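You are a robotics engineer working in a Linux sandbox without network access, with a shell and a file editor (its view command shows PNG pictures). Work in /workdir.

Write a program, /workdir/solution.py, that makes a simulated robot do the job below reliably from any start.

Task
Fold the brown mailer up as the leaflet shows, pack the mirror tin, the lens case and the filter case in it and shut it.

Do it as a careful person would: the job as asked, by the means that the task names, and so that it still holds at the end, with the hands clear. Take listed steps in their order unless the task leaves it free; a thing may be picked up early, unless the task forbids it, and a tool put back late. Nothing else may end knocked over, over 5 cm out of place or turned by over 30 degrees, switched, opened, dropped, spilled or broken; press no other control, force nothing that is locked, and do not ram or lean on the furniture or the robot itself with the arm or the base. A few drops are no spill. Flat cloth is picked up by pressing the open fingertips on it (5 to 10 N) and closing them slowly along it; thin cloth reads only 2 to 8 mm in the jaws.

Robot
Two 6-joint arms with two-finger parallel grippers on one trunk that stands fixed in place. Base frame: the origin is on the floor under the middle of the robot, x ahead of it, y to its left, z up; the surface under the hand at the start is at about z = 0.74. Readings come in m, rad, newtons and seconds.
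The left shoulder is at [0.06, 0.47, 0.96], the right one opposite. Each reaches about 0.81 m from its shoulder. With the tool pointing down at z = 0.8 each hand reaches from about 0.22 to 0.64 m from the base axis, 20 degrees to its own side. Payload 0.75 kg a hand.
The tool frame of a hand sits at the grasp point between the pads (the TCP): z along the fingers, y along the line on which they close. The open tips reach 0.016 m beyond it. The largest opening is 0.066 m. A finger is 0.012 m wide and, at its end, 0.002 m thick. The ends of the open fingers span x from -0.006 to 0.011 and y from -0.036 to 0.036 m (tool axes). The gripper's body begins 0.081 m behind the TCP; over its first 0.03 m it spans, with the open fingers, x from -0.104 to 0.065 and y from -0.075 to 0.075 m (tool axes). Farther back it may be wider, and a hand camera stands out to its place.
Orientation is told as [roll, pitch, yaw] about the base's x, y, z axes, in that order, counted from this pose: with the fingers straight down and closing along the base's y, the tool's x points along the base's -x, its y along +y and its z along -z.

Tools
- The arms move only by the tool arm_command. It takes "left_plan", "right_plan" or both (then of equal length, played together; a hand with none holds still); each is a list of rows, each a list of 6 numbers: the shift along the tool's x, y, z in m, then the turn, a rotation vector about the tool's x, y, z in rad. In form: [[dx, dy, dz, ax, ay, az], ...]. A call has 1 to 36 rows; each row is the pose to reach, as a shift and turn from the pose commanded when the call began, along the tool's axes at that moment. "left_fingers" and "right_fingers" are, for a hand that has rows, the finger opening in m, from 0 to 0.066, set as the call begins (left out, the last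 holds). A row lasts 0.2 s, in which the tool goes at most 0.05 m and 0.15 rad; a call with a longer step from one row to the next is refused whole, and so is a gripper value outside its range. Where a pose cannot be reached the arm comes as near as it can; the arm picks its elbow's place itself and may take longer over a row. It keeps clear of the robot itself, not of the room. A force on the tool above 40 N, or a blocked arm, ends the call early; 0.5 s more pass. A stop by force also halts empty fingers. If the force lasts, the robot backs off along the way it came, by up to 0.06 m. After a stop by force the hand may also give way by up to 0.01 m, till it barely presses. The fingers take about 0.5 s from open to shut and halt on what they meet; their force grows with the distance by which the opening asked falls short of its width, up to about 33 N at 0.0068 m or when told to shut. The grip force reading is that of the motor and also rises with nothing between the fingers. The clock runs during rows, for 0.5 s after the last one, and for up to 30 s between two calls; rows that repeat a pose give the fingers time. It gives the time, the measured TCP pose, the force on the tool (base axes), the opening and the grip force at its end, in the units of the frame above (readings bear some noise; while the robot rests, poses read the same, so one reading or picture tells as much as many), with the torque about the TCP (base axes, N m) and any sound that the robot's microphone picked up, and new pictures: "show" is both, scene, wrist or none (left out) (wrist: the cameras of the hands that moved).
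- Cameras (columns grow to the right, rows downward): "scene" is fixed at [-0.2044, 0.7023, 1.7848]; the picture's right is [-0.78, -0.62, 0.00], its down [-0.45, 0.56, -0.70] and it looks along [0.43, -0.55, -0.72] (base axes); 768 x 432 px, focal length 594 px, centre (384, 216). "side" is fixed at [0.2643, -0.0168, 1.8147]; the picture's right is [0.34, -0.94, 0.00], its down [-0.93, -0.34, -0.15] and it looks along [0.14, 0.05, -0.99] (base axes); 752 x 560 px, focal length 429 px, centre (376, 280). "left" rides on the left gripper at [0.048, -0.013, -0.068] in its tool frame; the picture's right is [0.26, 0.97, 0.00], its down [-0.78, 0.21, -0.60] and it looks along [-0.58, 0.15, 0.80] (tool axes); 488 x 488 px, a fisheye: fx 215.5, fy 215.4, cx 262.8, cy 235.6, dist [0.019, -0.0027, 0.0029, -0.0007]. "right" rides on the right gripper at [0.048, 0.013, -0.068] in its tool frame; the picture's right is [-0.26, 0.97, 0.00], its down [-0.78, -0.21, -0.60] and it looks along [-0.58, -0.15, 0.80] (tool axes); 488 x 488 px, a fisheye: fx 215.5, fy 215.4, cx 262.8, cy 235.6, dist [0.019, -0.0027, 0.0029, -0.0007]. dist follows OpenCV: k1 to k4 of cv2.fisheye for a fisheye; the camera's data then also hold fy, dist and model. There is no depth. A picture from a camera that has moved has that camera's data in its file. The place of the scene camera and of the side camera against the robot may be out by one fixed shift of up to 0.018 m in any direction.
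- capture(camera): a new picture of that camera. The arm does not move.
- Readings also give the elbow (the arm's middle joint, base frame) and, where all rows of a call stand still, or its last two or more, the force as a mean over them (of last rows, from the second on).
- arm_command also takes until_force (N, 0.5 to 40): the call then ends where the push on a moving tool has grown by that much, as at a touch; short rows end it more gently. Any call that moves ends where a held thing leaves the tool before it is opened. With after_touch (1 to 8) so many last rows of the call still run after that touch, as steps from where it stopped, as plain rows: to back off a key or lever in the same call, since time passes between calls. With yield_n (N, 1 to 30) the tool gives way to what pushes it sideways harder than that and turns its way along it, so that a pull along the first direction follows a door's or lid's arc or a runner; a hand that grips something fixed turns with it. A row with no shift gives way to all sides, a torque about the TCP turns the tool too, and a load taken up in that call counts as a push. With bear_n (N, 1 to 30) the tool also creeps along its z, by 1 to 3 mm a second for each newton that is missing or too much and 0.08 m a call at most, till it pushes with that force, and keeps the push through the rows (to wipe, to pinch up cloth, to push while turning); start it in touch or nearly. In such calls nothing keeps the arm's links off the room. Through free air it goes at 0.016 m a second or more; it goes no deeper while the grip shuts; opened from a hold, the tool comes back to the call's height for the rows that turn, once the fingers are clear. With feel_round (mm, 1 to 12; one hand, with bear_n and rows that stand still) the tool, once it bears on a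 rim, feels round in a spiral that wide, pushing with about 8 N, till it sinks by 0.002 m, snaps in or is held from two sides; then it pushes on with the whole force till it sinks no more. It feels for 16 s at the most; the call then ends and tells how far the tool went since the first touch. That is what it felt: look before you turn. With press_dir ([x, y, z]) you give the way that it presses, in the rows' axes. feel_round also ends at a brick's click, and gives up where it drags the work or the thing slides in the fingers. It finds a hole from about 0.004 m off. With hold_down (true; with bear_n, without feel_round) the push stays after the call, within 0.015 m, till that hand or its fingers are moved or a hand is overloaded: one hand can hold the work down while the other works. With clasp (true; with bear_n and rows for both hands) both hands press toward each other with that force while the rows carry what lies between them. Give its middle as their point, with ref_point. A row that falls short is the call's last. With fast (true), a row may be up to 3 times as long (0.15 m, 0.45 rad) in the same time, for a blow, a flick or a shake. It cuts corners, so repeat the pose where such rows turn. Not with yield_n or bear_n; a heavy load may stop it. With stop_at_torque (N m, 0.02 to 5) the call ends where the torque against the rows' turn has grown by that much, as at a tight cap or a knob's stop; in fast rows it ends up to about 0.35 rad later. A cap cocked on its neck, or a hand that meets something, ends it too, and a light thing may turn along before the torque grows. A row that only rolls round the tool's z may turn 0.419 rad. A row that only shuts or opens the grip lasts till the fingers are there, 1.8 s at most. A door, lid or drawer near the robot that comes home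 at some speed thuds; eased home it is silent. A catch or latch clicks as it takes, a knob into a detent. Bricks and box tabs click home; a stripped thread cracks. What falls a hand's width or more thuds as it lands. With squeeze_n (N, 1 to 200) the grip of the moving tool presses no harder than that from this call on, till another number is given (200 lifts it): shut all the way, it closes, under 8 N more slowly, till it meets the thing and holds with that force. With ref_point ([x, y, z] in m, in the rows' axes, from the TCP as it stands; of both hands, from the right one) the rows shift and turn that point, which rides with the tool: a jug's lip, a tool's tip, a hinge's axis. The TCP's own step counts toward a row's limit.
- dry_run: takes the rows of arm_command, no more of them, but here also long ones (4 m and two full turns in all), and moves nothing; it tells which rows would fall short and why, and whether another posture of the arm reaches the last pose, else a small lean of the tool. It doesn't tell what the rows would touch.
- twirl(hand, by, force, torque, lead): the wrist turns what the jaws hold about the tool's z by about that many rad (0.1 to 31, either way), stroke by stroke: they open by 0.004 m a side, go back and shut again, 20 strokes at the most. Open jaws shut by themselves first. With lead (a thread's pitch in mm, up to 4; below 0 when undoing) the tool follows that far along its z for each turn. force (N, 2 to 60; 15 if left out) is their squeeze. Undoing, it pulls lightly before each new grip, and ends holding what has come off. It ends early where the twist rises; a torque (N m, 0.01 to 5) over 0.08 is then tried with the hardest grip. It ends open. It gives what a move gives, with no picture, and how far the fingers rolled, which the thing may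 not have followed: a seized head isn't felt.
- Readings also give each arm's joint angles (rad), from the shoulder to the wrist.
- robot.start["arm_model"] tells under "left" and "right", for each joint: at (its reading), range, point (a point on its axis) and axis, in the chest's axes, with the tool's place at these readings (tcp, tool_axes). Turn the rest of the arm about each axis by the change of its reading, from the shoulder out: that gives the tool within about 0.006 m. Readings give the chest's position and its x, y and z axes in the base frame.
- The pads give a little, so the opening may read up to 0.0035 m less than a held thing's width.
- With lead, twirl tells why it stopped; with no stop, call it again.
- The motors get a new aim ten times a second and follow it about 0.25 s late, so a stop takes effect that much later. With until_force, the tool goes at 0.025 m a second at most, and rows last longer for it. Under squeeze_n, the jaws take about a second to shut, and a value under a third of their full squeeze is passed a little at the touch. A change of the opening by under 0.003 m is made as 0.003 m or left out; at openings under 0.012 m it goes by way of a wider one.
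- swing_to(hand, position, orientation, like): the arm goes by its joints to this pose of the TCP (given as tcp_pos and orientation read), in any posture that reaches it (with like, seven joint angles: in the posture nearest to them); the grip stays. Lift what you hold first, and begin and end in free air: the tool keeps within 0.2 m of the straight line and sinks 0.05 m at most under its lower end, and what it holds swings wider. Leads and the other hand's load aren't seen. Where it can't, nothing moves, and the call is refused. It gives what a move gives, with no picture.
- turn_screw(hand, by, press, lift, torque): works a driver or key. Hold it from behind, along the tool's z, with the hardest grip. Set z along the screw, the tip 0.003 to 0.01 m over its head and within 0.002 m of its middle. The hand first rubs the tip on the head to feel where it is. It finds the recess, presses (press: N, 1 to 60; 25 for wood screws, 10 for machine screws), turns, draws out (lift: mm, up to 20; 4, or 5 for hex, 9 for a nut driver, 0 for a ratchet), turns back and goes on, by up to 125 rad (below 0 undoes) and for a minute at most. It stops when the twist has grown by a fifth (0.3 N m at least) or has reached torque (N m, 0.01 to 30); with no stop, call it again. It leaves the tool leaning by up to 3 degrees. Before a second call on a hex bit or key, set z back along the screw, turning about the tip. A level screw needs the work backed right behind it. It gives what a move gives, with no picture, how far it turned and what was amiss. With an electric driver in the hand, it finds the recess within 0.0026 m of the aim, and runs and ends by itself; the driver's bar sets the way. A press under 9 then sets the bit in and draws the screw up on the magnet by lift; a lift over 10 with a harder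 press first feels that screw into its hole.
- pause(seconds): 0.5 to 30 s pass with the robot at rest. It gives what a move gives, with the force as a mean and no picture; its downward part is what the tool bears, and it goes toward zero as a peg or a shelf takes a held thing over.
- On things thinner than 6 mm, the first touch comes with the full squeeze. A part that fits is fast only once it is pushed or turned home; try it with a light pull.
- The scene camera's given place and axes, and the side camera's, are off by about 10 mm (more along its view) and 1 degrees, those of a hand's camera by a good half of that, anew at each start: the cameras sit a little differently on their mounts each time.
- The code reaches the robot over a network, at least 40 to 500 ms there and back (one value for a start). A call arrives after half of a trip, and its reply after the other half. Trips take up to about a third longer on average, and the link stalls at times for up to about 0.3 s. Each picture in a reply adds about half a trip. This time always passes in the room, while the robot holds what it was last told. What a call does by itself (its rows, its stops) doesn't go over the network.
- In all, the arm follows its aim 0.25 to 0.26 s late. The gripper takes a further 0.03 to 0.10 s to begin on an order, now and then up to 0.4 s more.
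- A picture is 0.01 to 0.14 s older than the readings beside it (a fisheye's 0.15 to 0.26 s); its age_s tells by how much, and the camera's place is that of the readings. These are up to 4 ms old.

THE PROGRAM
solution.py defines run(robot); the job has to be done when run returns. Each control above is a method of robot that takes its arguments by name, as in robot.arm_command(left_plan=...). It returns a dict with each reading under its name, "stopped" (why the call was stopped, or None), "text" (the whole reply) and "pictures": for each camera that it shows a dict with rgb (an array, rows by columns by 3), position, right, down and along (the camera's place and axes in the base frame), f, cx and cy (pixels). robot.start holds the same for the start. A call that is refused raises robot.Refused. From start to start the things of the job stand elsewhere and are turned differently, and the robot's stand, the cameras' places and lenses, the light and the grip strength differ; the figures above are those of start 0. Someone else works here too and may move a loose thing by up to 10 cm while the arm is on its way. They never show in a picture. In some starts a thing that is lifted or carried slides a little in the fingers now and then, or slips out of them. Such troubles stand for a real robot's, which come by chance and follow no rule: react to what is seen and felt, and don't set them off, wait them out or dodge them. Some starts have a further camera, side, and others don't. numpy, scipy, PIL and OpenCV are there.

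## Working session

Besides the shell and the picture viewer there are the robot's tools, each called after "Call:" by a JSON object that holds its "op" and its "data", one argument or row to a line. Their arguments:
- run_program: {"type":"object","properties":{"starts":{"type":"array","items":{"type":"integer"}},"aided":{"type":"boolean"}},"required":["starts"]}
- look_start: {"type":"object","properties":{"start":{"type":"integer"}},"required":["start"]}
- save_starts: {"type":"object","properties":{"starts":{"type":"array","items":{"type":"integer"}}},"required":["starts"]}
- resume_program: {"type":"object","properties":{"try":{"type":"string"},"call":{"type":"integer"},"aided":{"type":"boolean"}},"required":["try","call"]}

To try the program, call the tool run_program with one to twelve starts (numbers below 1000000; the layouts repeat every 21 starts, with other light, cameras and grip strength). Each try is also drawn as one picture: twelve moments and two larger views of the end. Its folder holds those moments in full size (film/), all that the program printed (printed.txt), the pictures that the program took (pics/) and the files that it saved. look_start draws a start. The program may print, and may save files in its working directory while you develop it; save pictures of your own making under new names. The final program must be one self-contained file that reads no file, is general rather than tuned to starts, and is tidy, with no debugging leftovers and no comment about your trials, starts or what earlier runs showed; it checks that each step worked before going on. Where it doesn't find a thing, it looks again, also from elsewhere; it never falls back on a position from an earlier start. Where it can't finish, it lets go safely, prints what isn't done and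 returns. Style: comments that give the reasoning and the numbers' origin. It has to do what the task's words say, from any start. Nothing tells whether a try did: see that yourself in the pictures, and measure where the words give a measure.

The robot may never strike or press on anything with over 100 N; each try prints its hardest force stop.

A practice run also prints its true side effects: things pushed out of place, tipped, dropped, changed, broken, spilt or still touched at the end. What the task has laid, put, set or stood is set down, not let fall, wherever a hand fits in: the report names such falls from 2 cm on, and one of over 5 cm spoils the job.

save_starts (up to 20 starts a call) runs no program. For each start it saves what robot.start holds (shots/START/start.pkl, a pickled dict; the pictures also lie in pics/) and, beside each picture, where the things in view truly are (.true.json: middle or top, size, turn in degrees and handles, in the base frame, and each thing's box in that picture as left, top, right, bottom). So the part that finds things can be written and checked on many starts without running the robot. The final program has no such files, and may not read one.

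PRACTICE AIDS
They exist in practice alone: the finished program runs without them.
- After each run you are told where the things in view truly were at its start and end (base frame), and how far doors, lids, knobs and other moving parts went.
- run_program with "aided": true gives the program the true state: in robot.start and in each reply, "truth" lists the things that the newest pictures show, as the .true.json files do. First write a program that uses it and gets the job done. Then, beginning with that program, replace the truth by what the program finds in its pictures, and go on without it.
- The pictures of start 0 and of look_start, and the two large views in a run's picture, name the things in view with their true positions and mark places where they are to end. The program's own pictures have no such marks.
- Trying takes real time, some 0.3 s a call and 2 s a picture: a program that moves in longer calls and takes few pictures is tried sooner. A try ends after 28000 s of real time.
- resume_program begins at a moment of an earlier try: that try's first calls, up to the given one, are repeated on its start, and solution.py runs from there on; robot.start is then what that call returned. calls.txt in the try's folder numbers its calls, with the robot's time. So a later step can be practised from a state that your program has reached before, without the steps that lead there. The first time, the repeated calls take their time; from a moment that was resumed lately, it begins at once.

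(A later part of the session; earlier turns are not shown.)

```bash
cd /workdir && cat src/h_job.py src/z_dev.py src/z_exp1.py; cat w3.py
```

```text
# ----------------------------------------------------------------------------------------------------------- the job

# The flat blank lies near the robot so that its lid clears the leaflet. With the back wall up it moves out, to give
# the hands room between the front wall and the robot's stand.
FLAT_SPOT, WORK_SPOT = spot(315., 0.), spot(390., 0.)
WORK_ZONE = 345.        # to either side: the side wall's edge, an open hand beyond it and half a thing

HOME = (170, 0, 135), aim(0, 50)        # each camera looks at the mailer from its side
OVERVIEW = (230, 0, 230), aim(0, 65)
OUTLOOKS = [((480, 0, 260), aim(0, 80)), ((330, 120, 260), aim(-30, 75)), ((330, -60, 260), aim(0, 85, 60))]
# Poses round the blank that turn each joint far enough to tell its offset from the others.
TOUR = [((150, 0, 130), aim(0, 50)), ((150, 0, 100), aim(0, 28)), ((120, 20, 120), aim(0, 45, 90)),
        ((60, 20, 130), aim(0, 85, 90)), ((50, 0, 130), aim(0, 80)), ((60, -10, 130), rot_x(10) @ aim(0, 85, -90))]


class Job:
    def __init__(self, robot):
        self.rig = Rig(robot)
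        self.mailer = None
        self.things = {}            # name: x, y and turn, as last seen on the table
        self.packed = {}            # name: x and y in the mailer
        self.sightings, self.places = [], []
        self.table_views = []

    def sides(self, place=None):
        return [Side(self.rig, hand, place or self.mailer) for hand in HANDS]

    def pictures(self, poses):
        self.rig.move(poses, dict.fromkeys(poses, OPEN), travel=True, hold=2, show='wrist')
        return [View(self.rig.arms[hand], self.rig.last) for hand in poses]

    def pictures_from(self, place, pose):
        return self.pictures({side.hand: side.tip(*pose) for side in self.sides(place)})

    # ---- finding out where things are

    def survey(self):
        views = [View(self.rig.arms[hand], self.rig.last) for hand in HANDS]
        for side in self.sides(WORK_SPOT):
            self.rig.swing(side.hand, side.tip(*OVERVIEW))
        for pose in (OUTLOOKS[0], OVERVIEW):
            views += self.pictures_from(WORK_SPOT, pose)
        self.mailer = find_blank(views)
        self.table_views = views
        self.table_views += self.calibrate()
        for view in self.table_views:
            view.locate()
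        for name in THINGS:
            self.things[name] = find_thing(name, self.table_views)

    def calibrate(self):
        """Each hand in turn looks at the flat blank from all round."""
        views = []
        for hand in HANDS:
            y = min(self.mailer['y'], 20) if hand == 'right' else max(self.mailer['y'], -20)
            side = Side(self.rig, hand, spot(np.clip(self.mailer['x'], 330, 400), y))
            for pose in TOUR:
                views += self.pictures({hand: side.tip(*pose)})
            side.go(side.tip(*OVERVIEW), travel=True)
        arms, number = self.rig.arms, len(self.places)
        mounts = {hand: fit_mount([view for view in views if view.arm.hand == hand]) for hand in HANDS}
        if not self.sightings:
            for hand in HANDS:
                arms[hand].mount = mounts[hand][0]
        self.places.append([self.mailer[key] for key in ('x', 'y', 'yaw')])
        for reaches in ((30, 30, 20, 12, 6, 3), (12, 6, 3, 3)):
            turn, origin, sightings = rot_z(self.mailer['yaw']), A([self.mailer['x'], self.mailer['y'], TABLE]), []
            for view in views:
                view.locate()
                _, ((p, R),), share = fit_mailer([view], self.mailer, {}, (20, 4), reaches)
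                if share > .7:
                    sightings.append((view, number, (turn.T @ (p - origin), turn.T @ R)))
            places, misses = calibrate(arms, mounts, self.sightings + sightings, self.places)
            self.places = places.tolist()
            self.mailer = flat_mailer(*places[-1])
        self.sightings += sightings
        self.misses = misses
        for hand in HANDS:
            arms[hand].goal = self.rig.pose(hand)
        return views

    def look(self, loose=None):
        x, y = pivot(self.mailer)
        views = self.pictures_from(spot(np.clip(x - 35, 315, 430), np.clip(y, -60, 60)), HOME)
        self.views = views

    # ---- clearing the table

    def needed_room(self, plan):
        """The cells that the blank sweeps on its way to its spot, and those where the hands work on it."""
        mask = footprint(self.mailer, plan.cell, plan.points.shape[:2])
        way = pivot(FLAT_SPOT) - pivot(self.mailer)
        for u in (.25, .5, .75, 1):
            mask |= footprint(dict(self.mailer, x=self.mailer['x'] + way[0] * u, y=self.mailer['y'] + way[1] * u),
                              plan.cell, mask.shape)
        mask |= np.linalg.norm(plan.points[..., :2] - pivot(FLAT_SPOT), axis=2) < SWEEP
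        return (cv2.distanceTransform(1 - mask, cv2.DIST_L2, 5) * plan.step < 45) | (abs(plan.points[..., 1]) < WORK_ZONE) | (plan.points[..., 0] < 280)

    def parking_place(self, name, plan, needed):
        """The nearest place on bare table that is not needed and leaves an open hand room."""
        bare = plan.mean(lambda warm, rosy, light: (abs(warm) < .12) & (abs(rosy) < .12) & (abs(light) < .45)) > .5
        x, y = plan.points[..., 0], plan.points[..., 1]
        for other, thing in self.things.items():
            near = np.hypot(x - thing[0], y - thing[1]) < (48 if other == name else 36)
            bare[near] = other == name
        bare |= footprint(self.mailer, plan.cell, bare.shape) > 0
        room = cv2.distanceTransform(cv2.medianBlur(bare.astype(np.uint8), 3), cv2.DIST_L2, 5) * plan.step
        thing = self.things[name]
        cost = np.hypot(x - thing[0], y - thing[1]) + np.hypot(x - 380, abs(y) - 380) + 20 * np.maximum(85 - room, 0)
        cost[needed | (y * thing[1] < 0) | (x < 300) | (x > 540) | (abs(y) > 590)] = np.inf
        return plan.points[np.unravel_index(cost.argmin(), cost.shape)][:2]

    def clear_table(self):
        plan = Plan(self.table_views, 5, 0)
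        needed = self.needed_room(plan)
        for name in THINGS:
            column, row = np.round(plan.cell(self.things[name])).astype(int)
            if needed[row, column]:
                self.park(name, self.parking_place(name, plan, needed))

    def park(self, name, place):
        grip = Grip(name)
        hand = self.pick(grip).hand
        # The thing is left with its length along x, the way in which it is taken for packing.
        side = Side(self.rig, hand, spot(*place))
        side.go(grip.pose(side, 0, 0, 45), travel=True)
        side.go(grip.pose(side, 0, 0, 0), step=12, hold=1)
        side.go(grip.pose(side, 0, 0, 0), OPEN, hold=2)
        side.go(grip.pose(side, 0, 0, 100), step=35)
        self.things[name] = A([*place, 0.])

    def locate(self, name, view):
        return find_thing(name, [view], self.things[name])

    def pick(self, grip):
        name = grip.name
        hand = 'left' if self.things[name][1] > 0 else 'right'
        side = grip.frames(self.rig, hand, self.things[name])[0]
        view, = self.pictures({hand: grip.pose(side, 0, 0, 90)})
        self.things[name] = self.locate(name, view)
        side = grip.frames(self.rig, hand, self.things[name])[0]
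        side.go(grip.pose(side, 0, 0, 50), travel=True)
        side.go(grip.pose(side, 0, 0, 0), step=15, hold=1)
        side.go(grip.pose(side, 0, 0, 0), 0, hold=4, squeeze_n=200)
        side.go(grip.pose(side, 0, 0, 45), hold=1)
        if not grip.holds(side):
            raise Trouble(f'the {name} is not in the fingers')
        return side

    def lay_square(self, goal=FLAT_SPOT, handles=HANDLES):
        """Drags the blank to its spot and turns it there, by up to 50 degrees at a stroke."""
        for _ in range(10):
            away, turn = np.linalg.norm(pivot(goal) - pivot(self.mailer)), wrap(goal['yaw'] - self.mailer['yaw'])
            if away < 12 and abs(turn) < 3:
                return
            turn = 0 if away > 50 and abs(turn) > 20 else turn / np.ceil(abs(turn) / 50 + 1e-6)
            place = about(pivot(goal), self.mailer['yaw'] + turn)
            drag(self.rig, self.mailer, place, handles)
            self.mailer.update(place)
            self.look()
        raise Trouble('the blank does not come to its spot')

    # ---- packing

    def pack_at_end(self, name, end):
        """The fingers need 30 mm beside a thing, so it is set down short of its end and then pushed there."""
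        grip = Grip(name, lean=22)
        side = self.carry_in(grip, end * 24, 16)
        x, R = end * MIRROR[side.hand], grip.R
        # A shut finger's back stands 7 mm off the middle where it meets the thing's top edge.
        path = [(-12, 40), (-12, 9), (73 - grip.width - 7, 9), (-5, 9), (0, 100)]
        side.go(side.tip([x * -12, 16, 40], R), 0, hold=1)
        side.go([side.tip([x * u, 16, z], R) for u, z in path[1:4]], step=8)
        side.go(side.tip([0, 10, 110], R), step=30)

    def carry_in(self, grip, x, y):
        taken = self.pick(grip)
        side = Side(self.rig, taken.hand, self.mailer)
        x *= MIRROR[side.hand]
        side.go([grip.pose(side, 200, -10, 85), grip.pose(side, 120, -10, 85), grip.pose(side, x, y, 85)], travel=True)
        if not grip.holds(side):
            raise Trouble(f'the {grip.name} slipped out')
        side.go([grip.pose(side, x, y, 25), grip.pose(side, x, y, CARD)], step=14, hold=1)
        side.go(grip.pose(side, x, y, CARD), grip.width + 6, hold=2)
        side.go(grip.pose(side, x, y, 35), step=12)
        return side

    def look_inside(self, hand):
        side = Side(self.rig, hand, self.mailer)
        view, = self.pictures({hand: side.tip([0, -20, 130], aim(0, 90, -90))})
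        side.go(side.tip([170, -20, 135], aim(0, 80, -70)), travel=True)
        return view

    def pack(self):
        self.pack_at_end('mirror tin', -1)
        self.look_inside('left')
        self.look()
        self.pack_at_end('lens case', 1)
        self.look_inside('left')
        self.look()
        side = self.carry_in(Grip('filter case', 3, 14), -2, -2)
        side.go(side.tip([0, -16, 110], aim(0, 90, -90)), step=30)
        self.look_inside('right')
        self.look()

    def step(self, step, hand):
        step(Side(self.rig, hand, self.mailer), Side(self.rig, OTHER[hand], self.mailer), self.mailer)
        self.look()
# ---- development only
import pickle, time, traceback, os
np.set_printoptions(precision=2, suppress=True, linewidth=200)
NAMES={'front':'front wall','back':'back wall','lid':'lid','tuck':'tuck flap'}
for _h in HANDS:
    for _a,_b in (('front ear','front ear'),('back ear','back ear'),('wing','lid wing'),('outer','outer wall'),('top','wall top'),('inner','inner wall')): NAMES[f'{_h} {_a}']=f'{_h} {_b}'
SHORT={n:''.join(w[0] for w in n.split()) for n in HINGES}
class Dev:
    T={}; calls=0; n=0; log=[]; fresh=set(); t0=0
def note(*a):
    with open('log.txt','a') as f: print(*a,file=f)
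def absorb(r):
    t=r.get('truth')
    if t is None: return
    for x in (t['things'] if isinstance(t,dict) else t):
        n=x['name'].replace('brown mailer ',''); Dev.T[n]=x; Dev.fresh.add(n)
def true_mailer():
    m=Dev.T['brown mailer']; s=flat_mailer(m['centre'][0]*1e3,m['centre'][1]*1e3,m['yaw'])
    for n,t in NAMES.items():
        if t in Dev.T: s[n]=float(Dev.T[t]['now'])
    return s
def true_thing(name):
    t=Dev.T[name]; return A([t['centre'][0]*1e3,t['centre'][1]*1e3,t['yaw']])
def brief(s,stale=True): return '%.0f %.0f %.0f '%(s['x'],s['y'],s['yaw'])+' '.join('%s%.0f%s'%(SHORT[n],s[n],'?' if stale and NAMES[n] not in Dev.fresh else '') for n in HINGES if abs(s[n])>1.5)
_call=Rig.call
def call(self,name,**k):
    r=_call(self,name,**k); Dev.calls+=1; absorb(r)
    fr=[f for f in traceback.extract_stack() if f.name not in('call','play','move','go','<module>','wrapper','pictures','pictures_from')][-1]
    Dev.log.append(dict(n=Dev.calls,where='%s:%d'%(fr.name,fr.lineno),t=r['time_s'],stopped=r['stopped'],heard=re.findall(r'heard:.*',r['text']),
        **{h:dict(q=self.joints(h),off=self.arms[h].offsets,goal=self.arms[h].goal,push=self.arms[h].push,F=r[h+'_wrist_force'],M=r[h+'_torque'],w=self.opening(h),moved=h+'_plan' in k) for h in HANDS},truth=true_mailer() if 'brown mailer' in Dev.T else None))
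    return r
Rig.call=call
def film(rig):
    for cam in ('scene','side'):
        if cam in rig.robot.start['pictures'] or cam=='side':
            try: absorb(rig.robot.capture(camera=cam)); Dev.calls+=1
            except rig.robot.Refused: pass
def freeze(v): return dict(hand=v.arm.hand,lens=v.lens,q=v.q,opening=v.opening,offsets=v.arm.offsets,mount=v.arm.mount)
def thaw(d,arm=None):
    if arm is None: arm=Arm(d['hand']); arm.offsets,arm.mount=d['offsets'],d['mount']
    h=d['hand']; return View(arm,{'pictures':{h:d['lens']},h+'_joint angles':np.insert(d['q'],2,0),h+'_grip_width':d['opening']/1e3})
def keep(kind,views,**k):
    Dev.n+=1
    pickle.dump(dict(views=[freeze(v) for v in views],T=dict(Dev.T),fresh=set(Dev.fresh),truth=true_mailer() if 'brown mailer' in Dev.T else None,call=Dev.calls,**k),open('%s_%03d.pkl'%(kind,Dev.calls),'wb'))
def checkpoint(job):
    pickle.dump(dict(arms={h:a.__dict__ for h,a in job.rig.arms.items()},job={k:v for k,v in job.__dict__.items() if k not in('rig','sightings','table_views','views')},T=Dev.T,calls=Dev.calls),open('state_%03d.pkl'%Dev.calls,'wb'))
    pickle.dump(Dev.log,open('trace.pkl','wb'))
def restore(job,path):
    d=pickle.load(open(path,'rb'))
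    for h in HANDS: job.rig.arms[h].__dict__.update(d['arms'][h])
    job.__dict__.update(d['job']); Dev.T=d['T']; Dev.calls=d['calls']
_look=Job.look
def look(self,*a,**k):
    Dev.fresh=set(); _look(self,*a,**k); belief=dict(self.mailer); film(self.rig); t=true_mailer()
    m=dict(t,**{k:belief[k] for k in('x','y','yaw')})
    if t['back']<5 and t['right wing']<5: m=find_blank(self.views) or m
    elif getattr(self,'err',None) is not None: m.update({k:t[k]+e for k,e in zip(('x','y','yaw'),self.err)})
    m,_,share=fit_mailer(self.views,m,dict(x=15,y=15,yaw=6,**{n:2 for n in ('back','front','lid','tuck')}),(1.5,.4),(12,8,5,3,3))
    self.mailer=dict(t,**{k:m[k] for k in('x','y','yaw')}); self.err=A([wrap(m[k]-t[k]) for k in('x','y','yaw')])
    keep('look',self.views,belief=belief,fit=self.mailer,step=getattr(self,'tag','')); checkpoint(self)
    note(Dev.calls,'%.0fs'%self.rig.last['time_s'],getattr(self,'tag',''),brief(t,False),'|',self.err.round(1),'%.2f'%share)
Job.look=look
def locate(self,name,view):
    r=find_thing(name,[view],self.things[name]); t=true_thing(name); keep('hover',[view],name=name,near=self.things[name])
    note('hover',name,None if r is None else (r-t).round(),'%.2f'%find_thing.score,'moved',(t-self.things[name])[:2].round()); return r
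Job.locate=locate
_inside=Job.look_inside
def look_inside(self,hand):
    v=_inside(self,hand); keep('inside',[v]); m=true_mailer()
    note('inside',[(n[:4],*(rot_z(-m['yaw'])@(A(Dev.T[n]['centre'])*1e3-[m['x'],m['y'],740])).round().tolist(),round(wrap(Dev.T[n]['yaw']-m['yaw']))) for n in THINGS]); return v
Job.look_inside=look_inside
def until(job,step,hands,done,tries=2):
    for i in range(tries):
        if done(job.mailer): return
        job.tag=step.__name__+' '+hands[i%len(hands)]; job.step(step,hands[i%len(hands)])
    if not done(job.mailer): raise Trouble('failed '+job.tag)
def run(robot):
    job=Job(robot); absorb(robot.start)
    try:
        if RESUME: restore(job,RESUME[int(os.getcwd().split('start')[-1])])
        else:
            job.survey(); film(job.rig); m=true_mailer(); keep('survey',job.table_views)
            note('survey',A([wrap(job.mailer[k]-m[k]) for k in('x','y','yaw')]).round(1),'%.1f %.1f'%(np.median(job.misses),job.misses.max()),[None if job.things[n] is None else (job.things[n]-true_thing(n))[:2].round() for n in THINGS])
            pass
            job.clear_table(); job.tag='drag'; job.look(); job.lay_square()
            V=job.calibrate(); keep('tour',V); m=true_mailer(); note('tour',A([wrap(job.mailer[k]-m[k]) for k in('x','y','yaw')]).round(1),'%.1f %.1f'%(np.median(job.misses),job.misses.max()),*[np.degrees(job.rig.arms[h].offsets).round(1) for h in HANDS]); job.look()
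        until(job,crease_wing,['right'],lambda m:m['right wing']>=7 or m['back']>10)
        until(job,lift_back,['right'],lambda m:m['back']>=30)
        until(job,fold_back,['right'],lambda m:m['back']>=72)
        def shift():
            if abs(job.mailer['left outer'])+abs(job.mailer['right outer'])<10: job.tag='shift'; job.lay_square(WORK_SPOT,[(125,0),(-125,0)])
        shift()
        until(job,crease_front,['right','left'],lambda m:m['front']>=7)
        until(job,lift_front,['right','left'],lambda m:m['front']>=28)
        until(job,fold_front,['right','left'],lambda m:m['front']>=72)
        shift()
        for h in ('right','left'): until(job,fold_ears,[h],lambda m:min(m[h+' front ear'],m[h+' back ear'])>=EAR_DONE)
        if job.mailer['right outer']<80: until(job,lean_lid,['right'],lambda m:m['lid']<-2 and m['right wing']<8)
        for h in ('right','left'):
            until(job,crease_side,[h],lambda m:m[h+' inner']+m[h+' top']>=9 or m[h+' outer']>25)
            until(job,lift_side,[h],lambda m:m[h+' outer']>25)
            until(job,roll_side,[h],lambda m:m[h+' outer']>=86 and m[h+' top']+m[h+' inner']>172)
        if not job.packed: job.tag='pack'; job.pack(); job.packed=dict(all=1); checkpoint(job)
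        for h in ('right','left'): until(job,fold_wing,[h],lambda m:m[h+' wing']>=86)
        until(job,fold_tuck,['left'],lambda m:m['tuck']>=40)
        until(job,shut_lid,['left'],lambda m:m['lid']>=85,1)
        print('done',job.rig.last['time_s'])
    except Trouble as t:
        print('TROUBLE',t,Dev.log[-1]['where'],Dev.calls,re.findall('.*out of reach.*',job.rig.last['text'])); film(job.rig); note('end',brief(true_mailer()))
    finally: pickle.dump(Dev.log,open('trace.pkl','wb'))
exec(open('lib.py').read())
def expect(step):
    n,_,h=step.partition(' ')
    return {'crease_wing':{h+' wing':16},'lift_back':dict(back=40),'fold_back':dict(back=85,lid=10),'crease_front':dict(front=12),'lift_front':dict(front=43),
      'fold_front':{'front':90,'left front ear':-22,'right front ear':-22},'fold_ears':{h+' front ear':96,h+' back ear':96},'lean_lid':{'lid':-6,h+' wing':0},'crease_side':{h+' top':7,h+' inner':7},
      'lift_side':{h+' outer':41,h+' inner':8},'roll_side':{h+' outer':90,h+' top':85,h+' inner':95,'back':89},'fold_wing':{h+' wing':96},'fold_tuck':dict(tuck=50),'shut_lid':dict(lid=90,tuck=90)}.get(n,{})
def diff(m,t,lim=3): return ' '.join('%s%+.0f'%(SHORT.get(k,k),wrap(m[k]-t[k])) for k in PLACE+tuple(HINGES) if abs(wrap(m[k]-t[k]))>(lim if k in HINGES else 1.5))
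if __name__=='__main__':
  mode=sys.argv[1]
  for r in sys.argv[2:]:
    prev=None
    for f in sorted(glob.glob(f'runs/{r}/look_*.pkl')):
        d=load(f); t=d['fit']
        if d['step'] in('drag',) or prev is None: prev=t; last=d; continue
        t0=time.time(); ch=expect(d['step'])
        if d['step']=='shift': prev=dict(prev,**{k:d['belief'][k] for k in PLACE})
        V,b=(d['V'],prev) if mode=='ok' else (last['V'],last['fit']); t=t if mode=='ok' else last['fit']
        m,share=follow_mailer(V,b,ch)
        if share<.8: m,share=follow_mailer(V,b,ch,True)
        print(f[-7:-4],d['step'],'|',diff(m,t),'| %.2f %.1fs'%(share,time.time()-t0)); prev=m; last=d
```

```bash
cd /workdir && cat lib.py; ls runs | tail -30; for r in runs/054_start11 runs/056_start11; do echo $r; cat $r/log.txt; done; cat w5.py; ls runs/056_start11 | head -50
```

```text
import sys,os,pickle,json,glob,time
for _f in sorted(glob.glob('/workdir/src/[a-y]_*.py')): exec(open(_f).read())
from PIL import Image
np.set_printoptions(precision=2, suppress=True, linewidth=200)
def start_views(s):
    d=pickle.load(open(f'shots/{s}/start.pkl','rb')); return [View(Arm(h),d) for h in HANDS]
def start_truth(s):
    T={}
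    for f in glob.glob(f'shots/{s}/pics/*.true.json'):
        for t in json.load(open(f))['things']: T[t['name']]=t
    return T
def tile(ims,cols,name,sc=1):
    ims=[np.dstack([i]*3) if i.ndim==2 else i for i in ims]; ims=[cv2.resize(np.clip(i,0,255).astype(np.uint8),None,fx=sc,fy=sc,interpolation=cv2.INTER_AREA if sc<1 else cv2.INTER_CUBIC) for i in ims]
    h=max(i.shape[0] for i in ims);w=max(i.shape[1] for i in ims); W=np.zeros((h*((len(ims)+cols-1)//cols),w*cols,3),np.uint8)
    for k,i in enumerate(ims): W[k//cols*h:k//cols*h+i.shape[0],k%cols*w:k%cols*w+i.shape[1]]=i
    Image.fromarray(W).save(f'v/{name}.png')
def fake_view(hand,pose):
    v=start_views(16)[HANDS.index(hand)]; v.q=inverse(hand,*pose[:2]); v.locate(); return v
def finger_mask(hand):
    f=f'v/mask_{hand}.npy'
    if not os.path.exists(f): np.save(f,np.mean([start_views(s)[HANDS.index(hand)].maps[...,2]<DARK for s in range(20)],0))
    return np.load(f)
def draw(v,state,im,pose=None,col=(0,255,0),sc=1):
    pose=pose or v.pose; fr=placed(state); P=rim_points(fr,slice(None)); d=np.linalg.norm(P-pose[0],axis=1); vis=cast(fr,pose[0],unit(P-pose[0]))>d-2
    for u in v.project(P[vis],pose): cv2.circle(im,tuple(np.round((u+.5)*sc*16-8).astype(int)),6,col,-1,cv2.LINE_AA,4)
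    return im
def folded(n,x=390,y=0):
    s=flat_mailer(x,y,-90)
    if n>=1: s['back']=85
    if n>=2: s['front']=85
    for h in HANDS:
        if n>=3: s[h+' front ear']=s[h+' back ear']=89
        if n>=4: s[h+' outer']=s[h+' top']=s[h+' inner']=s['back']=s['front']=90
        if n>=5: s[h+' wing']=93; s['tuck']=50
    if n>=6: s['lid']=s['tuck']=90
    return s
exec(open('/workdir/src/z_dev.py').read().replace('Rig.call=call',''))
def load(path):
    d=pickle.load(open(path,'rb')); arms={}
    for x in d['views']:
        a=arms.setdefault(x['hand'],Arm(x['hand'])); a.offsets,a.mount=x['offsets'],x['mount']
    d['V']=[thaw(x,arms[x['hand']]) for x in d['views']]; return d
def plan_image(V,step=3,h=0):
    p=Plan(V,step,h); L=A([sample(v.rgb,v.project(p.points)) for v in V]); return ((L*p.weights[...,None]).sum(0)/(p.weights.sum(0)[...,None]+1e-12))[::-1,::-1],p
036_start9
037_start9
038_start9
039_start9
040_start9
041_start9
042_start9
043_start9
044_start9
045_start9
046_start9
047_start9
048_start9
049_start9
050_start9
051_start0
051_start11
051_start15
051_start3
052_start0
052_start11
052_start15
052_start3
053_start15
054_start0
054_start11
054_start15
054_start3
055_start11
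056_start11
runs/054_start11
survey [ 6.3  3.8 -0.5] 0.9 2.0 [array([7., 4.]), array([6., 6.]), array([4., 4.])]
hover lens case [  7.   4. 179.] 0.81 moved [-7. -4.]
hover filter case [  8.   4. 178.] 0.74 moved [-6. -6.]
41 101s drag 241 65 -104  | [ 6.5  4.3 -0.5] 0.99
46 111s drag 304 1 -91  | [ 6.4  2.9 -0.2] 1.00
tour [ 6.1  3.  -0.2] 1.0 2.3 [ 1.   0.4 -0.3 -4.2 -1.3  0.7] [-1.  -0.3 -0.1  3.6 -1.4 -0.2]
63 156s drag 304 1 -91  | [ 6.1  3.1 -0.2] 1.00
73 180s crease_wing right 305 0 -91 rw15 | [ 5.4  3.8 -0.1] 1.00
85 208s lift_back right 306 0 -90 b39 rw16 | [ 6.   4.  -0.5] 0.90
97 247s fold_back right 307 -1 -90 b88 l6 lbe-11 rbe-11 rw16 | [ 5.1  4.  -0.4] 1.00
102 255s shift 379 -3 -89 b88 l6 lbe-11 rbe-11 rw16 | [ 4.6  4.4 -0.7] 0.99
112 272s crease_front right 381 -2 -89 f13 b80 l6 lbe-11 rbe-11 rw16 | [ 5.   3.8 -0.5] 0.99
122 292s lift_front right 384 -2 -88 f43 b80 l6 lbe-11 rbe-11 rw16 | [ 4.4  3.7 -0.2] 0.99
133 326s fold_front right 390 -1 -86 f92 b80 l6 lfe-26 lbe-10 rfe-26 rbe-10 rw16 | [ 5.3  3.3 -0.4] 0.94
138 334s shift 385 -3 -89 f92 b80 l6 lfe-26 lbe-10 rfe-26 rbe-10 rw16 | [5.7 3.9 0.2] 0.95
160 374s fold_ears right 386 -4 -90 f81 b80 l4 lfe-26 lbe-10 rfe96 rbe96 rw16 | [5.3 3.9 0.2] 0.96
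182 414s fold_ears left 387 -5 -89 f82 b78 l4 lfe97 lbe96 rfe96 rbe96 rw16 | [ 5.1  4.2 -0.1] 0.99
196 441s crease_side right 389 -4 -88 f90 b78 l4 lfe97 lbe96 rfe96 rbe96 rw16 rt8 ri7 | [ 5.1  3.5 -0.6] 0.98
210 467s crease_side right 390 -3 -88 f90 b78 l4 lfe97 lbe96 rfe96 rbe96 rw16 rt9 ri7 | [5.4 3.9 0.2] 0.99
end 390 -3 -88 f90? b78? l4? lfe97 lbe96 rfe96 rbe96 rw16 rt9 ri7
runs/056_start11
223 494s lean_lid right 392 -3 -86 f91 b84 l-2 lfe96 lbe89 rfe96 rbe96 rw-21 rt9 ri7 | [4.8 4.2 0.1] 0.98
237 523s lift_side right 393 -2 -85 f89 b83 l-2 lfe96 lbe89 rfe96 rbe96 rw-21 ro41 rt10 ri8 | [5.1 4.  0.1] 0.98
260 568s roll_side right 392 -4 -84 f90 b88 l-2 lfe97 lbe90 rfe90 rbe90 rw-21 ro90 rt80 ri100 | [ 5.1  4.4 -0.4] 0.95
273 595s crease_side left 391 -3 -84 f90 b88 l-2 lfe97 lbe90 lt10 li5 rfe90 rbe90 rw-21 ro90 rt80 ri100 | [ 5.4  4.5 -0.3] 0.96
287 624s lift_side left 391 -4 -85 f90 b89 l-2 lfe97 lbe90 lo38 lt14 li7 rfe90 rbe90 rw-21 ro90 rt80 ri100 | [5.7 2.9 0.3] 0.96
313 675s roll_side left 389 -11 -86 f89 b89 lfe90 lbe90 lo90 lt80 li100 rfe89 rbe89 rw-21 ro90 rt80 ri99 | [ 4.5  4.4 -0.2] 0.99
hover mirror tin [ 4.  4. 21.] 0.64 moved [-4. -4.]
inside [('lens', -351.0, 31.0, 8.0, 87), ('filt', 370.0, -42.0, 8.0, 87), ('mirr', -43.0, 13.0, 11.0, -110)]
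329 710s pack 389 -11 -86 f89 b89 lfe90 lbe90 lo90 lt80 li100 rfe89 rbe89 rw-21 ro90 rt80 ri99 | [ 4.8  4.6 -0.2] 0.99
hover lens case [ 5.  5. -1.] 0.91 moved [-5. -4.]
inside [('lens', 42.0, 17.0, 11.0, -82), ('filt', 370.0, -42.0, 8.0, 87), ('mirr', -43.0, 13.0, 11.0, -110)]
345 745s pack 389 -11 -86 f89 b89 lfe90 lbe90 lo90 lt80 li100 rfe89 rbe89 rw-21 ro90 rt80 ri99 | [ 5.   4.5 -0.2] 0.99
hover filter case [ 7.  3. -1.] 0.74 moved [-7. -3.]
inside [('lens', 42.0, 17.0, 11.0, -82), ('filt', -3.0, 0.0, 19.0, -88), ('mirr', -44.0, 14.0, 11.0, -110)]
359 775s pack 389 -11 -86 f89 b89 lfe90 lbe90 lo90 lt80 li100 rfe89 rbe89 rw-21 ro90 rt80 ri99 | [ 5.   4.5 -0.2] 0.98
376 805s fold_wing right 388 -8 -85 f90 b89 l-2 lfe90 lbe89 lo90 lt80 li99 rfe90 rbe89 rw96 ro90 rt80 ri99 | [ 4.5  4.5 -0.1] 0.98
393 834s fold_wing left 388 -8 -86 f90 b90 l-2 lfe90 lbe90 lw96 lo90 lt80 li99 rfe90 rbe90 rw96 ro90 rt80 ri99 | [ 5.   3.7 -0.1] 0.97
405 865s fold_tuck left 389 -12 -87 f90 b90 t50 lfe90 lbe90 lw96 lo90 lt80 li99 rfe89 rbe89 rw96 ro90 rt95 ri85 | [5.7 3.9 0.2] 0.97
415 889s shut_lid left 372 -15 -83 f89 b91 l91 t88 lfe90 lbe90 lw96 lo90 lt80 li99 rfe89 rbe90 rw96 ro90 rt94 ri85 | [ 5.1  5.  -0.1] 1.00
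exec(open('lib.py').read())
m=load('runs/056_start11/look_313.pkl')['fit']
for f in sorted(glob.glob('runs/056_start11/inside_*.pkl'))[1:]:
    d=load(f); v=d['V'][0]
    for n,pts in dict(tin=[(-43,34),(-62,13),(-43,-6),(-43,13)],lens=[(42,36),(61,17),(42,-2)],filt=[(-20,0),(0,26),(0,-26)],card=[(0,40),(70,-20),(-70,-20),(-30,-30),(78,30)]).items():
        P=A([[*on_table(m,p),759+8*(n=='filt')] for p in pts]); print(n,sample(v.maps,v.project(P)[None])[0].tolist().__repr__()[:0],*sample(v.maps,v.project(P)[None])[0])
calls.txt
film
film.png
hover_314.pkl
hover_330.pkl
hover_346.pkl
inside_327.pkl
inside_343.pkl
inside_357.pkl
log.txt
look_223.pkl
look_237.pkl
look_260.pkl
look_273.pkl
look_287.pkl
look_313.pkl
look_329.pkl
look_345.pkl
look_359.pkl
look_376.pkl
look_393.pkl
look_405.pkl
look_415.pkl
pics
printed.txt
solution.py
state_223.pkl
state_237.pkl
state_260.pkl
state_273.pkl
state_287.pkl
state_313.pkl
state_329.pkl
state_345.pkl
state_359.pkl
state_376.pkl
state_393.pkl
state_405.pkl
state_415.pkl
trace.pkl
```

```bash
cd /workdir && for r in runs/054_start* runs/055_start*; do echo $r; cat $r/log.txt | cut -c1-170 | tail -22; done 2>/dev/null | head -120; cat tr.py; cat fake.py
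```

```text
runs/054_start0
hover lens case [  7. -12.  88.] 0.52 moved [-7.  8.]
32 84s drag 479 -33 115  | [ -0.3 -10.2  -0.9] 1.01
37 95s drag 396 15 115  | [ 1.  -7.6 -0.9] 0.99
42 106s drag 374 37 149  | [ 1.4 -7.8 -0.3] 1.00
47 117s drag 349 42 -178  | [ 0.3 -7.1 -0.8] 0.97
52 128s drag 329 38 -139  | [ 0.1 -7.2 -0.7] 0.99
57 140s drag 322 13 -97  | [ 0.7 -7.  -0.7] 1.00
62 150s drag 318 8 -91  | [ 0.6 -7.5 -0.7] 0.99
tour [ 0.2 -7.5 -0.6] 1.7 2.8 [-0.6  0.3 -1.   4.2 -0.4  1.9] [ 1.4  0.6 -0.2 -7.5  1.6 -3.6]
79 199s drag 318 8 -91  | [ 0.5 -7.6 -0.7] 1.00
89 224s crease_wing right 318 8 -91 rw18 | [ 0.6 -7.9 -0.7] 0.99
101 254s lift_back right 319 8 -91 b39 rw19 | [ 0.5 -7.9 -0.5] 0.96
113 295s fold_back right 318 7 -91 b84 l14 rw19 | [ 1.  -7.1 -0.7] 0.98
118 304s shift 386 8 -90 b84 l14 rw19 | [ 0.4 -8.9 -0.1] 0.99
128 324s crease_front right 389 10 -89 f12 b75 l13 rw19 | [ 0.8 -8.7 -0.4] 0.99
138 344s lift_front right 391 10 -88 f44 b75 l13 rw19 | [-0.5 -8.2 -0.4] 1.00
149 381s fold_front right 395 11 -87 f91 b75 l13 lfe-24 rfe-24 rw19 | [ 1. -8. -0.] 0.96
171 424s fold_ears right 395 10 -87 f83 b74 l11 lfe-24 rfe96 rbe96 rw19 | [ 0.6 -8.1 -0.9] 0.97
193 468s fold_ears left 395 11 -86 f82 b78 l10 lfe97 lbe96 rfe96 rbe96 rw14 | [ 0.9 -8.9 -0.4] 0.99
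207 497s crease_side right 396 13 -86 f90 b77 l10 lfe97 lbe96 rfe96 rbe96 rw14 rt2 | [ 0.3 -8.9  0. ] 0.95
221 526s crease_side right 398 13 -85 f90 b77 l10 lfe97 lbe96 rfe96 rbe96 rw14 rt10 ri4 | [ 1.  -8.1 -0.1] 0.95
end 398 13 -85 f90? b77? l10? lfe97 lbe96 rfe96 rbe96 rw14 rt10 ri4
runs/054_start11
survey [ 6.3  3.8 -0.5] 0.9 2.0 [array([7., 4.]), array([6., 6.]), array([4., 4.])]
hover lens case [  7.   4. 179.] 0.81 moved [-7. -4.]
hover filter case [  8.   4. 178.] 0.74 moved [-6. -6.]
41 101s drag 241 65 -104  | [ 6.5  4.3 -0.5] 0.99
46 111s drag 304 1 -91  | [ 6.4  2.9 -0.2] 1.00
tour [ 6.1  3.  -0.2] 1.0 2.3 [ 1.   0.4 -0.3 -4.2 -1.3  0.7] [-1.  -0.3 -0.1  3.6 -1.4 -0.2]
63 156s drag 304 1 -91  | [ 6.1  3.1 -0.2] 1.00
73 180s crease_wing right 305 0 -91 rw15 | [ 5.4  3.8 -0.1] 1.00
85 208s lift_back right 306 0 -90 b39 rw16 | [ 6.   4.  -0.5] 0.90
97 247s fold_back right 307 -1 -90 b88 l6 lbe-11 rbe-11 rw16 | [ 5.1  4.  -0.4] 1.00
102 255s shift 379 -3 -89 b88 l6 lbe-11 rbe-11 rw16 | [ 4.6  4.4 -0.7] 0.99
112 272s crease_front right 381 -2 -89 f13 b80 l6 lbe-11 rbe-11 rw16 | [ 5.   3.8 -0.5] 0.99
122 292s lift_front right 384 -2 -88 f43 b80 l6 lbe-11 rbe-11 rw16 | [ 4.4  3.7 -0.2] 0.99
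133 326s fold_front right 390 -1 -86 f92 b80 l6 lfe-26 lbe-10 rfe-26 rbe-10 rw16 | [ 5.3  3.3 -0.4] 0.94
138 334s shift 385 -3 -89 f92 b80 l6 lfe-26 lbe-10 rfe-26 rbe-10 rw16 | [5.7 3.9 0.2] 0.95
160 374s fold_ears right 386 -4 -90 f81 b80 l4 lfe-26 lbe-10 rfe96 rbe96 rw16 | [5.3 3.9 0.2] 0.96
182 414s fold_ears left 387 -5 -89 f82 b78 l4 lfe97 lbe96 rfe96 rbe96 rw16 | [ 5.1  4.2 -0.1] 0.99
196 441s crease_side right 389 -4 -88 f90 b78 l4 lfe97 lbe96 rfe96 rbe96 rw16 rt8 ri7 | [ 5.1  3.5 -0.6] 0.98
210 467s crease_side right 390 -3 -88 f90 b78 l4 lfe97 lbe96 rfe96 rbe96 rw16 rt9 ri7 | [5.4 3.9 0.2] 0.99
end 390 -3 -88 f90? b78? l4? lfe97 lbe96 rfe96 rbe96 rw16 rt9 ri7
runs/054_start15
survey [-2.7 -0.7  0.2] 1.3 1.7 [array([-5.,  0.]), array([-1.,  2.]), array([-4., -1.])]
hover filter case [ -3.   0. 180.] 0.74 moved [ 1. -2.]
32 88s drag 404 127 158  | [-3.  -0.5  0.1] 0.99
37 99s drag 371 40 158  | [-4.1 -0.9  0.6] 0.99
42 110s drag 360 39 -172  | [-4.4 -1.3  0.1] 0.97
47 122s drag 340 33 -137  | [-2.9 -1.1 -0.1] 0.97
52 133s drag 332 9 -100  | [-3.3 -0.9 -0. ] 0.98
57 143s drag 326 1 -94  | [-3.2 -0.5  0.5] 1.00
62 152s drag 321 0 -92  | [-3.3 -0.4  0.3] 1.00
tour [-2.9  0.2  0.5] 1.2 2.0 [-1.4 -0.2  0.1  3.8  1.5 -2.4] [-0.  -0.4  0.5  0.6  0.2 -1.3]
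79 202s drag 321 0 -92  | [-3.6  0.3  0.4] 0.99
89 227s crease_wing right 321 0 -92 rw14 | [-3.1 -0.1  0.4] 0.99
101 257s lift_back right 322 -1 -92 b40 rw16 | [-2.5  0.1  0.6] 0.86
113 298s fold_back right 323 -2 -92 b83 l16 rw16 | [-3.3  0.   0.3] 0.96
118 308s shift 388 -1 -90 b83 l16 rw16 | [-3.2  0.3 -0.3] 0.96
128 327s crease_front right 392 1 -91 f5 b74 l15 rw16 | [-3.9 -0.2  0.5] 0.97
end 391 1 -91 f5 b74 l15 rw16
runs/054_start3
37 103s drag 390 15 110  | [3.2 7.1 0.8] 0.98
42 115s drag 380 24 143  | [2.7 7.1 1. ] 0.98
47 127s drag 364 34 177  | [2.1 5.9 1. ] 0.99
52 138s drag 348 35 -148  | [4.1 6.5 0.9] 0.98
57 150s drag 322 15 -122  | [3.6 5.8 0.6] 0.97
62 161s drag 322 -1 -97  | [4.1 6.6 1.2] 0.99
67 171s drag 316 -4 -93  | [3.6 6.1 0.6] 1.00
tour [3.  6.5 0.7] 1.2 2.1 [-1.3 -0.2  0.2  0.4  1.3 -1.4] [ 0.4 -0.  -0.3  2.  -2.6 -0.7]
84 223s drag 316 -4 -93  | [2.8 6.3 0.6] 1.00
94 249s crease_wing right 316 -4 -93 rw15 | [3.3 6.4 0.7] 1.00
106 280s lift_back right 316 -5 -93 b40 rw17 | [3.5 7.2 0.7] 0.91
118 323s fold_back right 316 -4 -93 b85 l10 rw17 | [2.5 6.5 0.6] 0.98
123 332s shift 384 -7 -91 b85 l10 rw17 | [3.2 7.8 1.1] 0.98
133 353s crease_front right 387 -6 -91 f12 b78 l9 rw17 | [2.7 7.9 1.1] 0.98
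143 375s lift_front right 390 -5 -88 f42 b78 l9 rw17 | [2.5 7.5 0.6] 0.98
154 412s fold_front right 396 -4 -87 f90 b78 l9 lfe-20 rfe-20 rw17 | [2.8 7.4 0.8] 0.92
159 422s shift 390 -8 -90 f90 b78 l9 lfe-20 rfe-20 rw17 | [2.3 7.9 0.7] 0.92
181 466s fold_ears right 386 -10 -91 f83 b73 l7 lfe-19 rfe97 rbe96 rw17 | [3.2 7.8 0.7] 0.94
203 511s fold_ears left 385 -7 -90 f82 b76 l6 lfe97 lbe96 rfe97 rbe96 rw15 | [2.6 7.9 0.8] 0.96
217 541s crease_side right 385 -6 -90 f90 b75 l6 lfe97 lbe96 rfe96 rbe96 rw15 rt6 ri8 | [2.6 8.1 0.8] 0.96
249 610s roll_side right 350 -85 -95 f83 b73 l6 lfe96 lbe96 rfe90 rbe87 rw15 ro51 rt32 ri72 | [16.2  9.7  0.8] 0.07
end 372 -54 -100 f90 b79 l6? lfe96 lbe96 rfe92 rbe91 rw15 ro77 rt32 ri72
runs/055_start11
224 496s lift_side right 391 -1 -86 f90 b77 l4 lfe97 lbe96 rfe96 rbe96 rw16 ro41 rt10 ri8 | [ 4.9  4.2 -0.7] 0.99
247 543s roll_side right 393 -1 -87 f91 b88 lfe97 lbe92 rfe90 rbe90 rw81 ro90 rt86 ri94 | [ 4.1  4.1 -0.5] 0.97
260 569s crease_side left 398 -8 -80 f87 b82 l14 lfe97 lbe92 lt3 li11 rfe89 rbe89 rw81 ro90 rt84 ri95 | [5.1 4.4 0.1] 1.00
end 420 -40 -78 f87 b86 l19 lfe96 lbe92 lo40 lt16 li35 rfe89 rbe90 rw85 ro90 rt84 ri96
exec(open('lib.py').read())
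run,a,b=sys.argv[1],int(sys.argv[2]),int(sys.argv[3]); L=pickle.load(open(f'runs/{run}/trace.pkl','rb')); keys=sys.argv[4].split(',') if len(sys.argv)>4 else None
for e in L:
    if a<=e['n']<=b:
        t=e['truth']; out='%d %s '%(e['n'],e['where'])
        for h in HANDS:
            d=e[h]
            if d['moved'] and d['goal'] is not None:
                S=Side(None,h,t or spot(390,0)); p,R=forward(h,d['q']+d['off'])
                out+='%s lag%s F%s w%.0f q5:%.0f '%(h[0],(S.axes.T@(p-d['goal'][0])).round().astype(int).tolist(),(S.axes.T@d['F']).round().astype(int).tolist(),d['w'],np.degrees(d['q'][4]))
        if t: out+='| %.0f %.0f %.0f '%(t['x'],t['y'],t['yaw'])+' '.join('%s%.0f'%(SHORT[n],t[n]) for n in HINGES if (SHORT[n] in keys if keys else abs(t[n])>1.5))
        print(out.replace(', ',','),e['stopped'] or '',*e['heard'])
exec(open('lib.py').read())
import traceback
from scipy.spatial import cKDTree
def hexa(c, n):
    U = np.stack(np.meshgrid(*[np.linspace(0, 1, k) for k in n], indexing='ij'), -1).reshape(-1, 3); U = U[((U == 0) | (U == 1)).any(1)]
    r = A(c[0]) * (1 - U[:, 2:]) + A(c[1]) * U[:, 2:]
    return np.c_[r[:, 0] + (r[:, 1] - r[:, 0]) * U[:, 0], r[:, 2] + (r[:, 3] - r[:, 2]) * U[:, 1], r[:, 4]]
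_hp={}
def hand_parts(h, w):
    if (h,w) in _hp: return _hp[h,w]
    g = w/2; s = MIRROR[h]; P = {}
    f = np.vstack([hexa(((-1.2, 8.5, g, g + 2.2, 16), (-17.2, 18, g + 4.3, g + 21.4, -30)), (4, 3, 14)), hexa(((-17.2, 18, g + 4.3, g + 21.4, -30), (-27, 30, g + 7, g + 33, -60)), (7, 5, 7)), hexa(((-27, 30, g + 7, g + 33, -60), (-22, 22, g + 5, g + 36, -81)), (7, 5, 4))])
    P['f+'] = f; P['f-'] = f * [1, -1, 1]
    P['rail'] = hexa(((-32, 28, -75, 75, -81), (-32, 28, -75, 75, -113)), (8, 18, 5))
    P['body'] = hexa(((-30, 30, -35, 35, -113), (-30, 30, -35, 35, -215)), (6, 6, 9))
    P['d405'] = np.vstack([hexa(((-104, -62, -22, 22, -100), (-98, -56, -22, 22, -138)), (6, 6, 5)), hexa(((-62, -30, -14, 14, -115), (-62, -30, -14, 14, -140)), (4, 3, 3))])
    P['fish'] = hexa(((36, 65, 13 * s - 14, 13 * s + 14, -62), (36, 65, 13 * s - 14, 13 * s + 14, -92)), (5, 5, 5))
    _hp[h,w]=(np.vstack(list(P.values())),sum([[k]*len(v) for k,v in P.items()],[])); return _hp[h,w]
def cloud(h,pose,w): P,n=hand_parts(h,round(w)); return pose[0]+P@pose[1].T,n
def to_mailer(state,W):
    R,t=placed(state); L=np.einsum('pni,pij->pnj',W[None]-t[:,None],R); d=(np.einsum('pnj,pkj->pnk',L,PLANES[...,:3])-PLANES[:,None,:,3]).max(2)
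    p,i=np.unravel_index(d.argmin(),d.shape); return d[p,i],list(PANELS)[p],i
class Fake:
    class Refused(Exception): pass
    def __init__(s,poses):
        s.pose=dict(poses); s.w={h:66. for h in HANDS}; s.t=0; s.rec=[]; s.start=s.reply(); s.grip=None
    def reply(s):
        r=dict(stopped=None,text='',time_s=s.t,pictures={})
        for h in HANDS: r[h+'_joint angles']=np.insert(inverse(h,*s.pose[h]),2,0); r[h+'_grip_width']=s.w[h]/1e3
        return r
    def pause(s,seconds): s.t+=seconds; return s.reply()
    def arm_command(s,**k):
        st=[f for f in traceback.extract_stack() if f.name not in('call','play','move','go','arm_command','<module>')]; fr=st[-1]
        base=dict(s.pose); H=[h for h in HANDS if h+'_plan' in k]; n=len(k[H[0]+'_plan']); assert n<=36
        for h in H:
            if h+'_fingers' in k: s.w[h]=k[h+'_fingers']*1e3 if (k[h+'_fingers']>0 or not s.grip) else s.grip
        rows=[]
        for i in range(n):
            for h in H:
                r=A(k[h+'_plan'][i]); new=(base[h][0]+base[h][1]@r[:3]*1e3,base[h][1]@rot(r[3:])); d=strides([s.pose[h],new])[0]; assert d[0]<50 and d[1]<.15,d
                s.pose[h]=new
            rows.append(dict(s.pose))
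        s.t+=n*.2+.8; s.rec.append((fr.name,fr.lineno,H,rows,dict(s.w))); return s.reply()
def fake_rig(place,pose=None):
    ps={h:Side(None,h,place).tip(*(pose or HOME))[:2] for h in HANDS}; f=Fake(ps); rig=Rig(f)
    for h in HANDS: rig.take_over(h); rig.arms[h].slack=lambda q:(np.zeros(6),np.full(6,1e-9))
    return f,rig
def report(f,states,lim=4,tips=False):
    for name,line,H,rows,w in f.rec:
        out={}
        def worst(k,d,txt):
            if k not in out or d<out[k][0]: out[k]=(d,txt)
        for row in rows:
            C={h:cloud(h,row[h],w[h]) for h in HANDS}
            d=cKDTree(C['left'][0]).query(C['right'][0],distance_upper_bound=30)[0].min()
            if d<20: worst('hands',d,'')
            for h in H:
                W,n=C[h]; q=inverse(h,*row[h]); far=np.linalg.norm(W-row[h][0],axis=1)>w[h]/2+22
                if q[4]<.22: worst(h[0]+'sing',np.degrees(q[4]),'')
                m=np.min([q-JOINT_LOW,JOINT_HIGH-q])
                if m<.1: worst(h[0]+'lim',np.degrees(m),'')
                if W[far,2].min()-TABLE<lim: worst(h[0]+'table',W[far,2].min()-TABLE,n[np.flatnonzero(far)[W[far,2].argmin()]])
                d=np.maximum(W[:,0]-180,W[:,2]-830).min()
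                if d<15: worst(h[0]+'stand',d,'')
                for j,S in enumerate(states):
                    d,p,i=to_mailer(S,W)
                    if d<lim: worst('%s%d'%(h[0],j),d,'%s/%s@%.0f'%(n[i],p,16-((W[i]-row[h][0])@row[h][1])[2]))
        if out: print(' ',name,line,'|'.join('%s %.0f %s'%(k,*v) for k,v in out.items()))
def check(step,hand,before,after,lim=4):
    f,rig=fake_rig(before); step(Side(rig,hand,before),Side(rig,OTHER[hand],before),before)
    rig.move({h:Side(rig,h,before).tip(*HOME) for h in HANDS},dict.fromkeys(HANDS,66),travel=True)
    print(step.__name__,hand,'%.0fs'%f.t); report(f,[before,after],lim)
```

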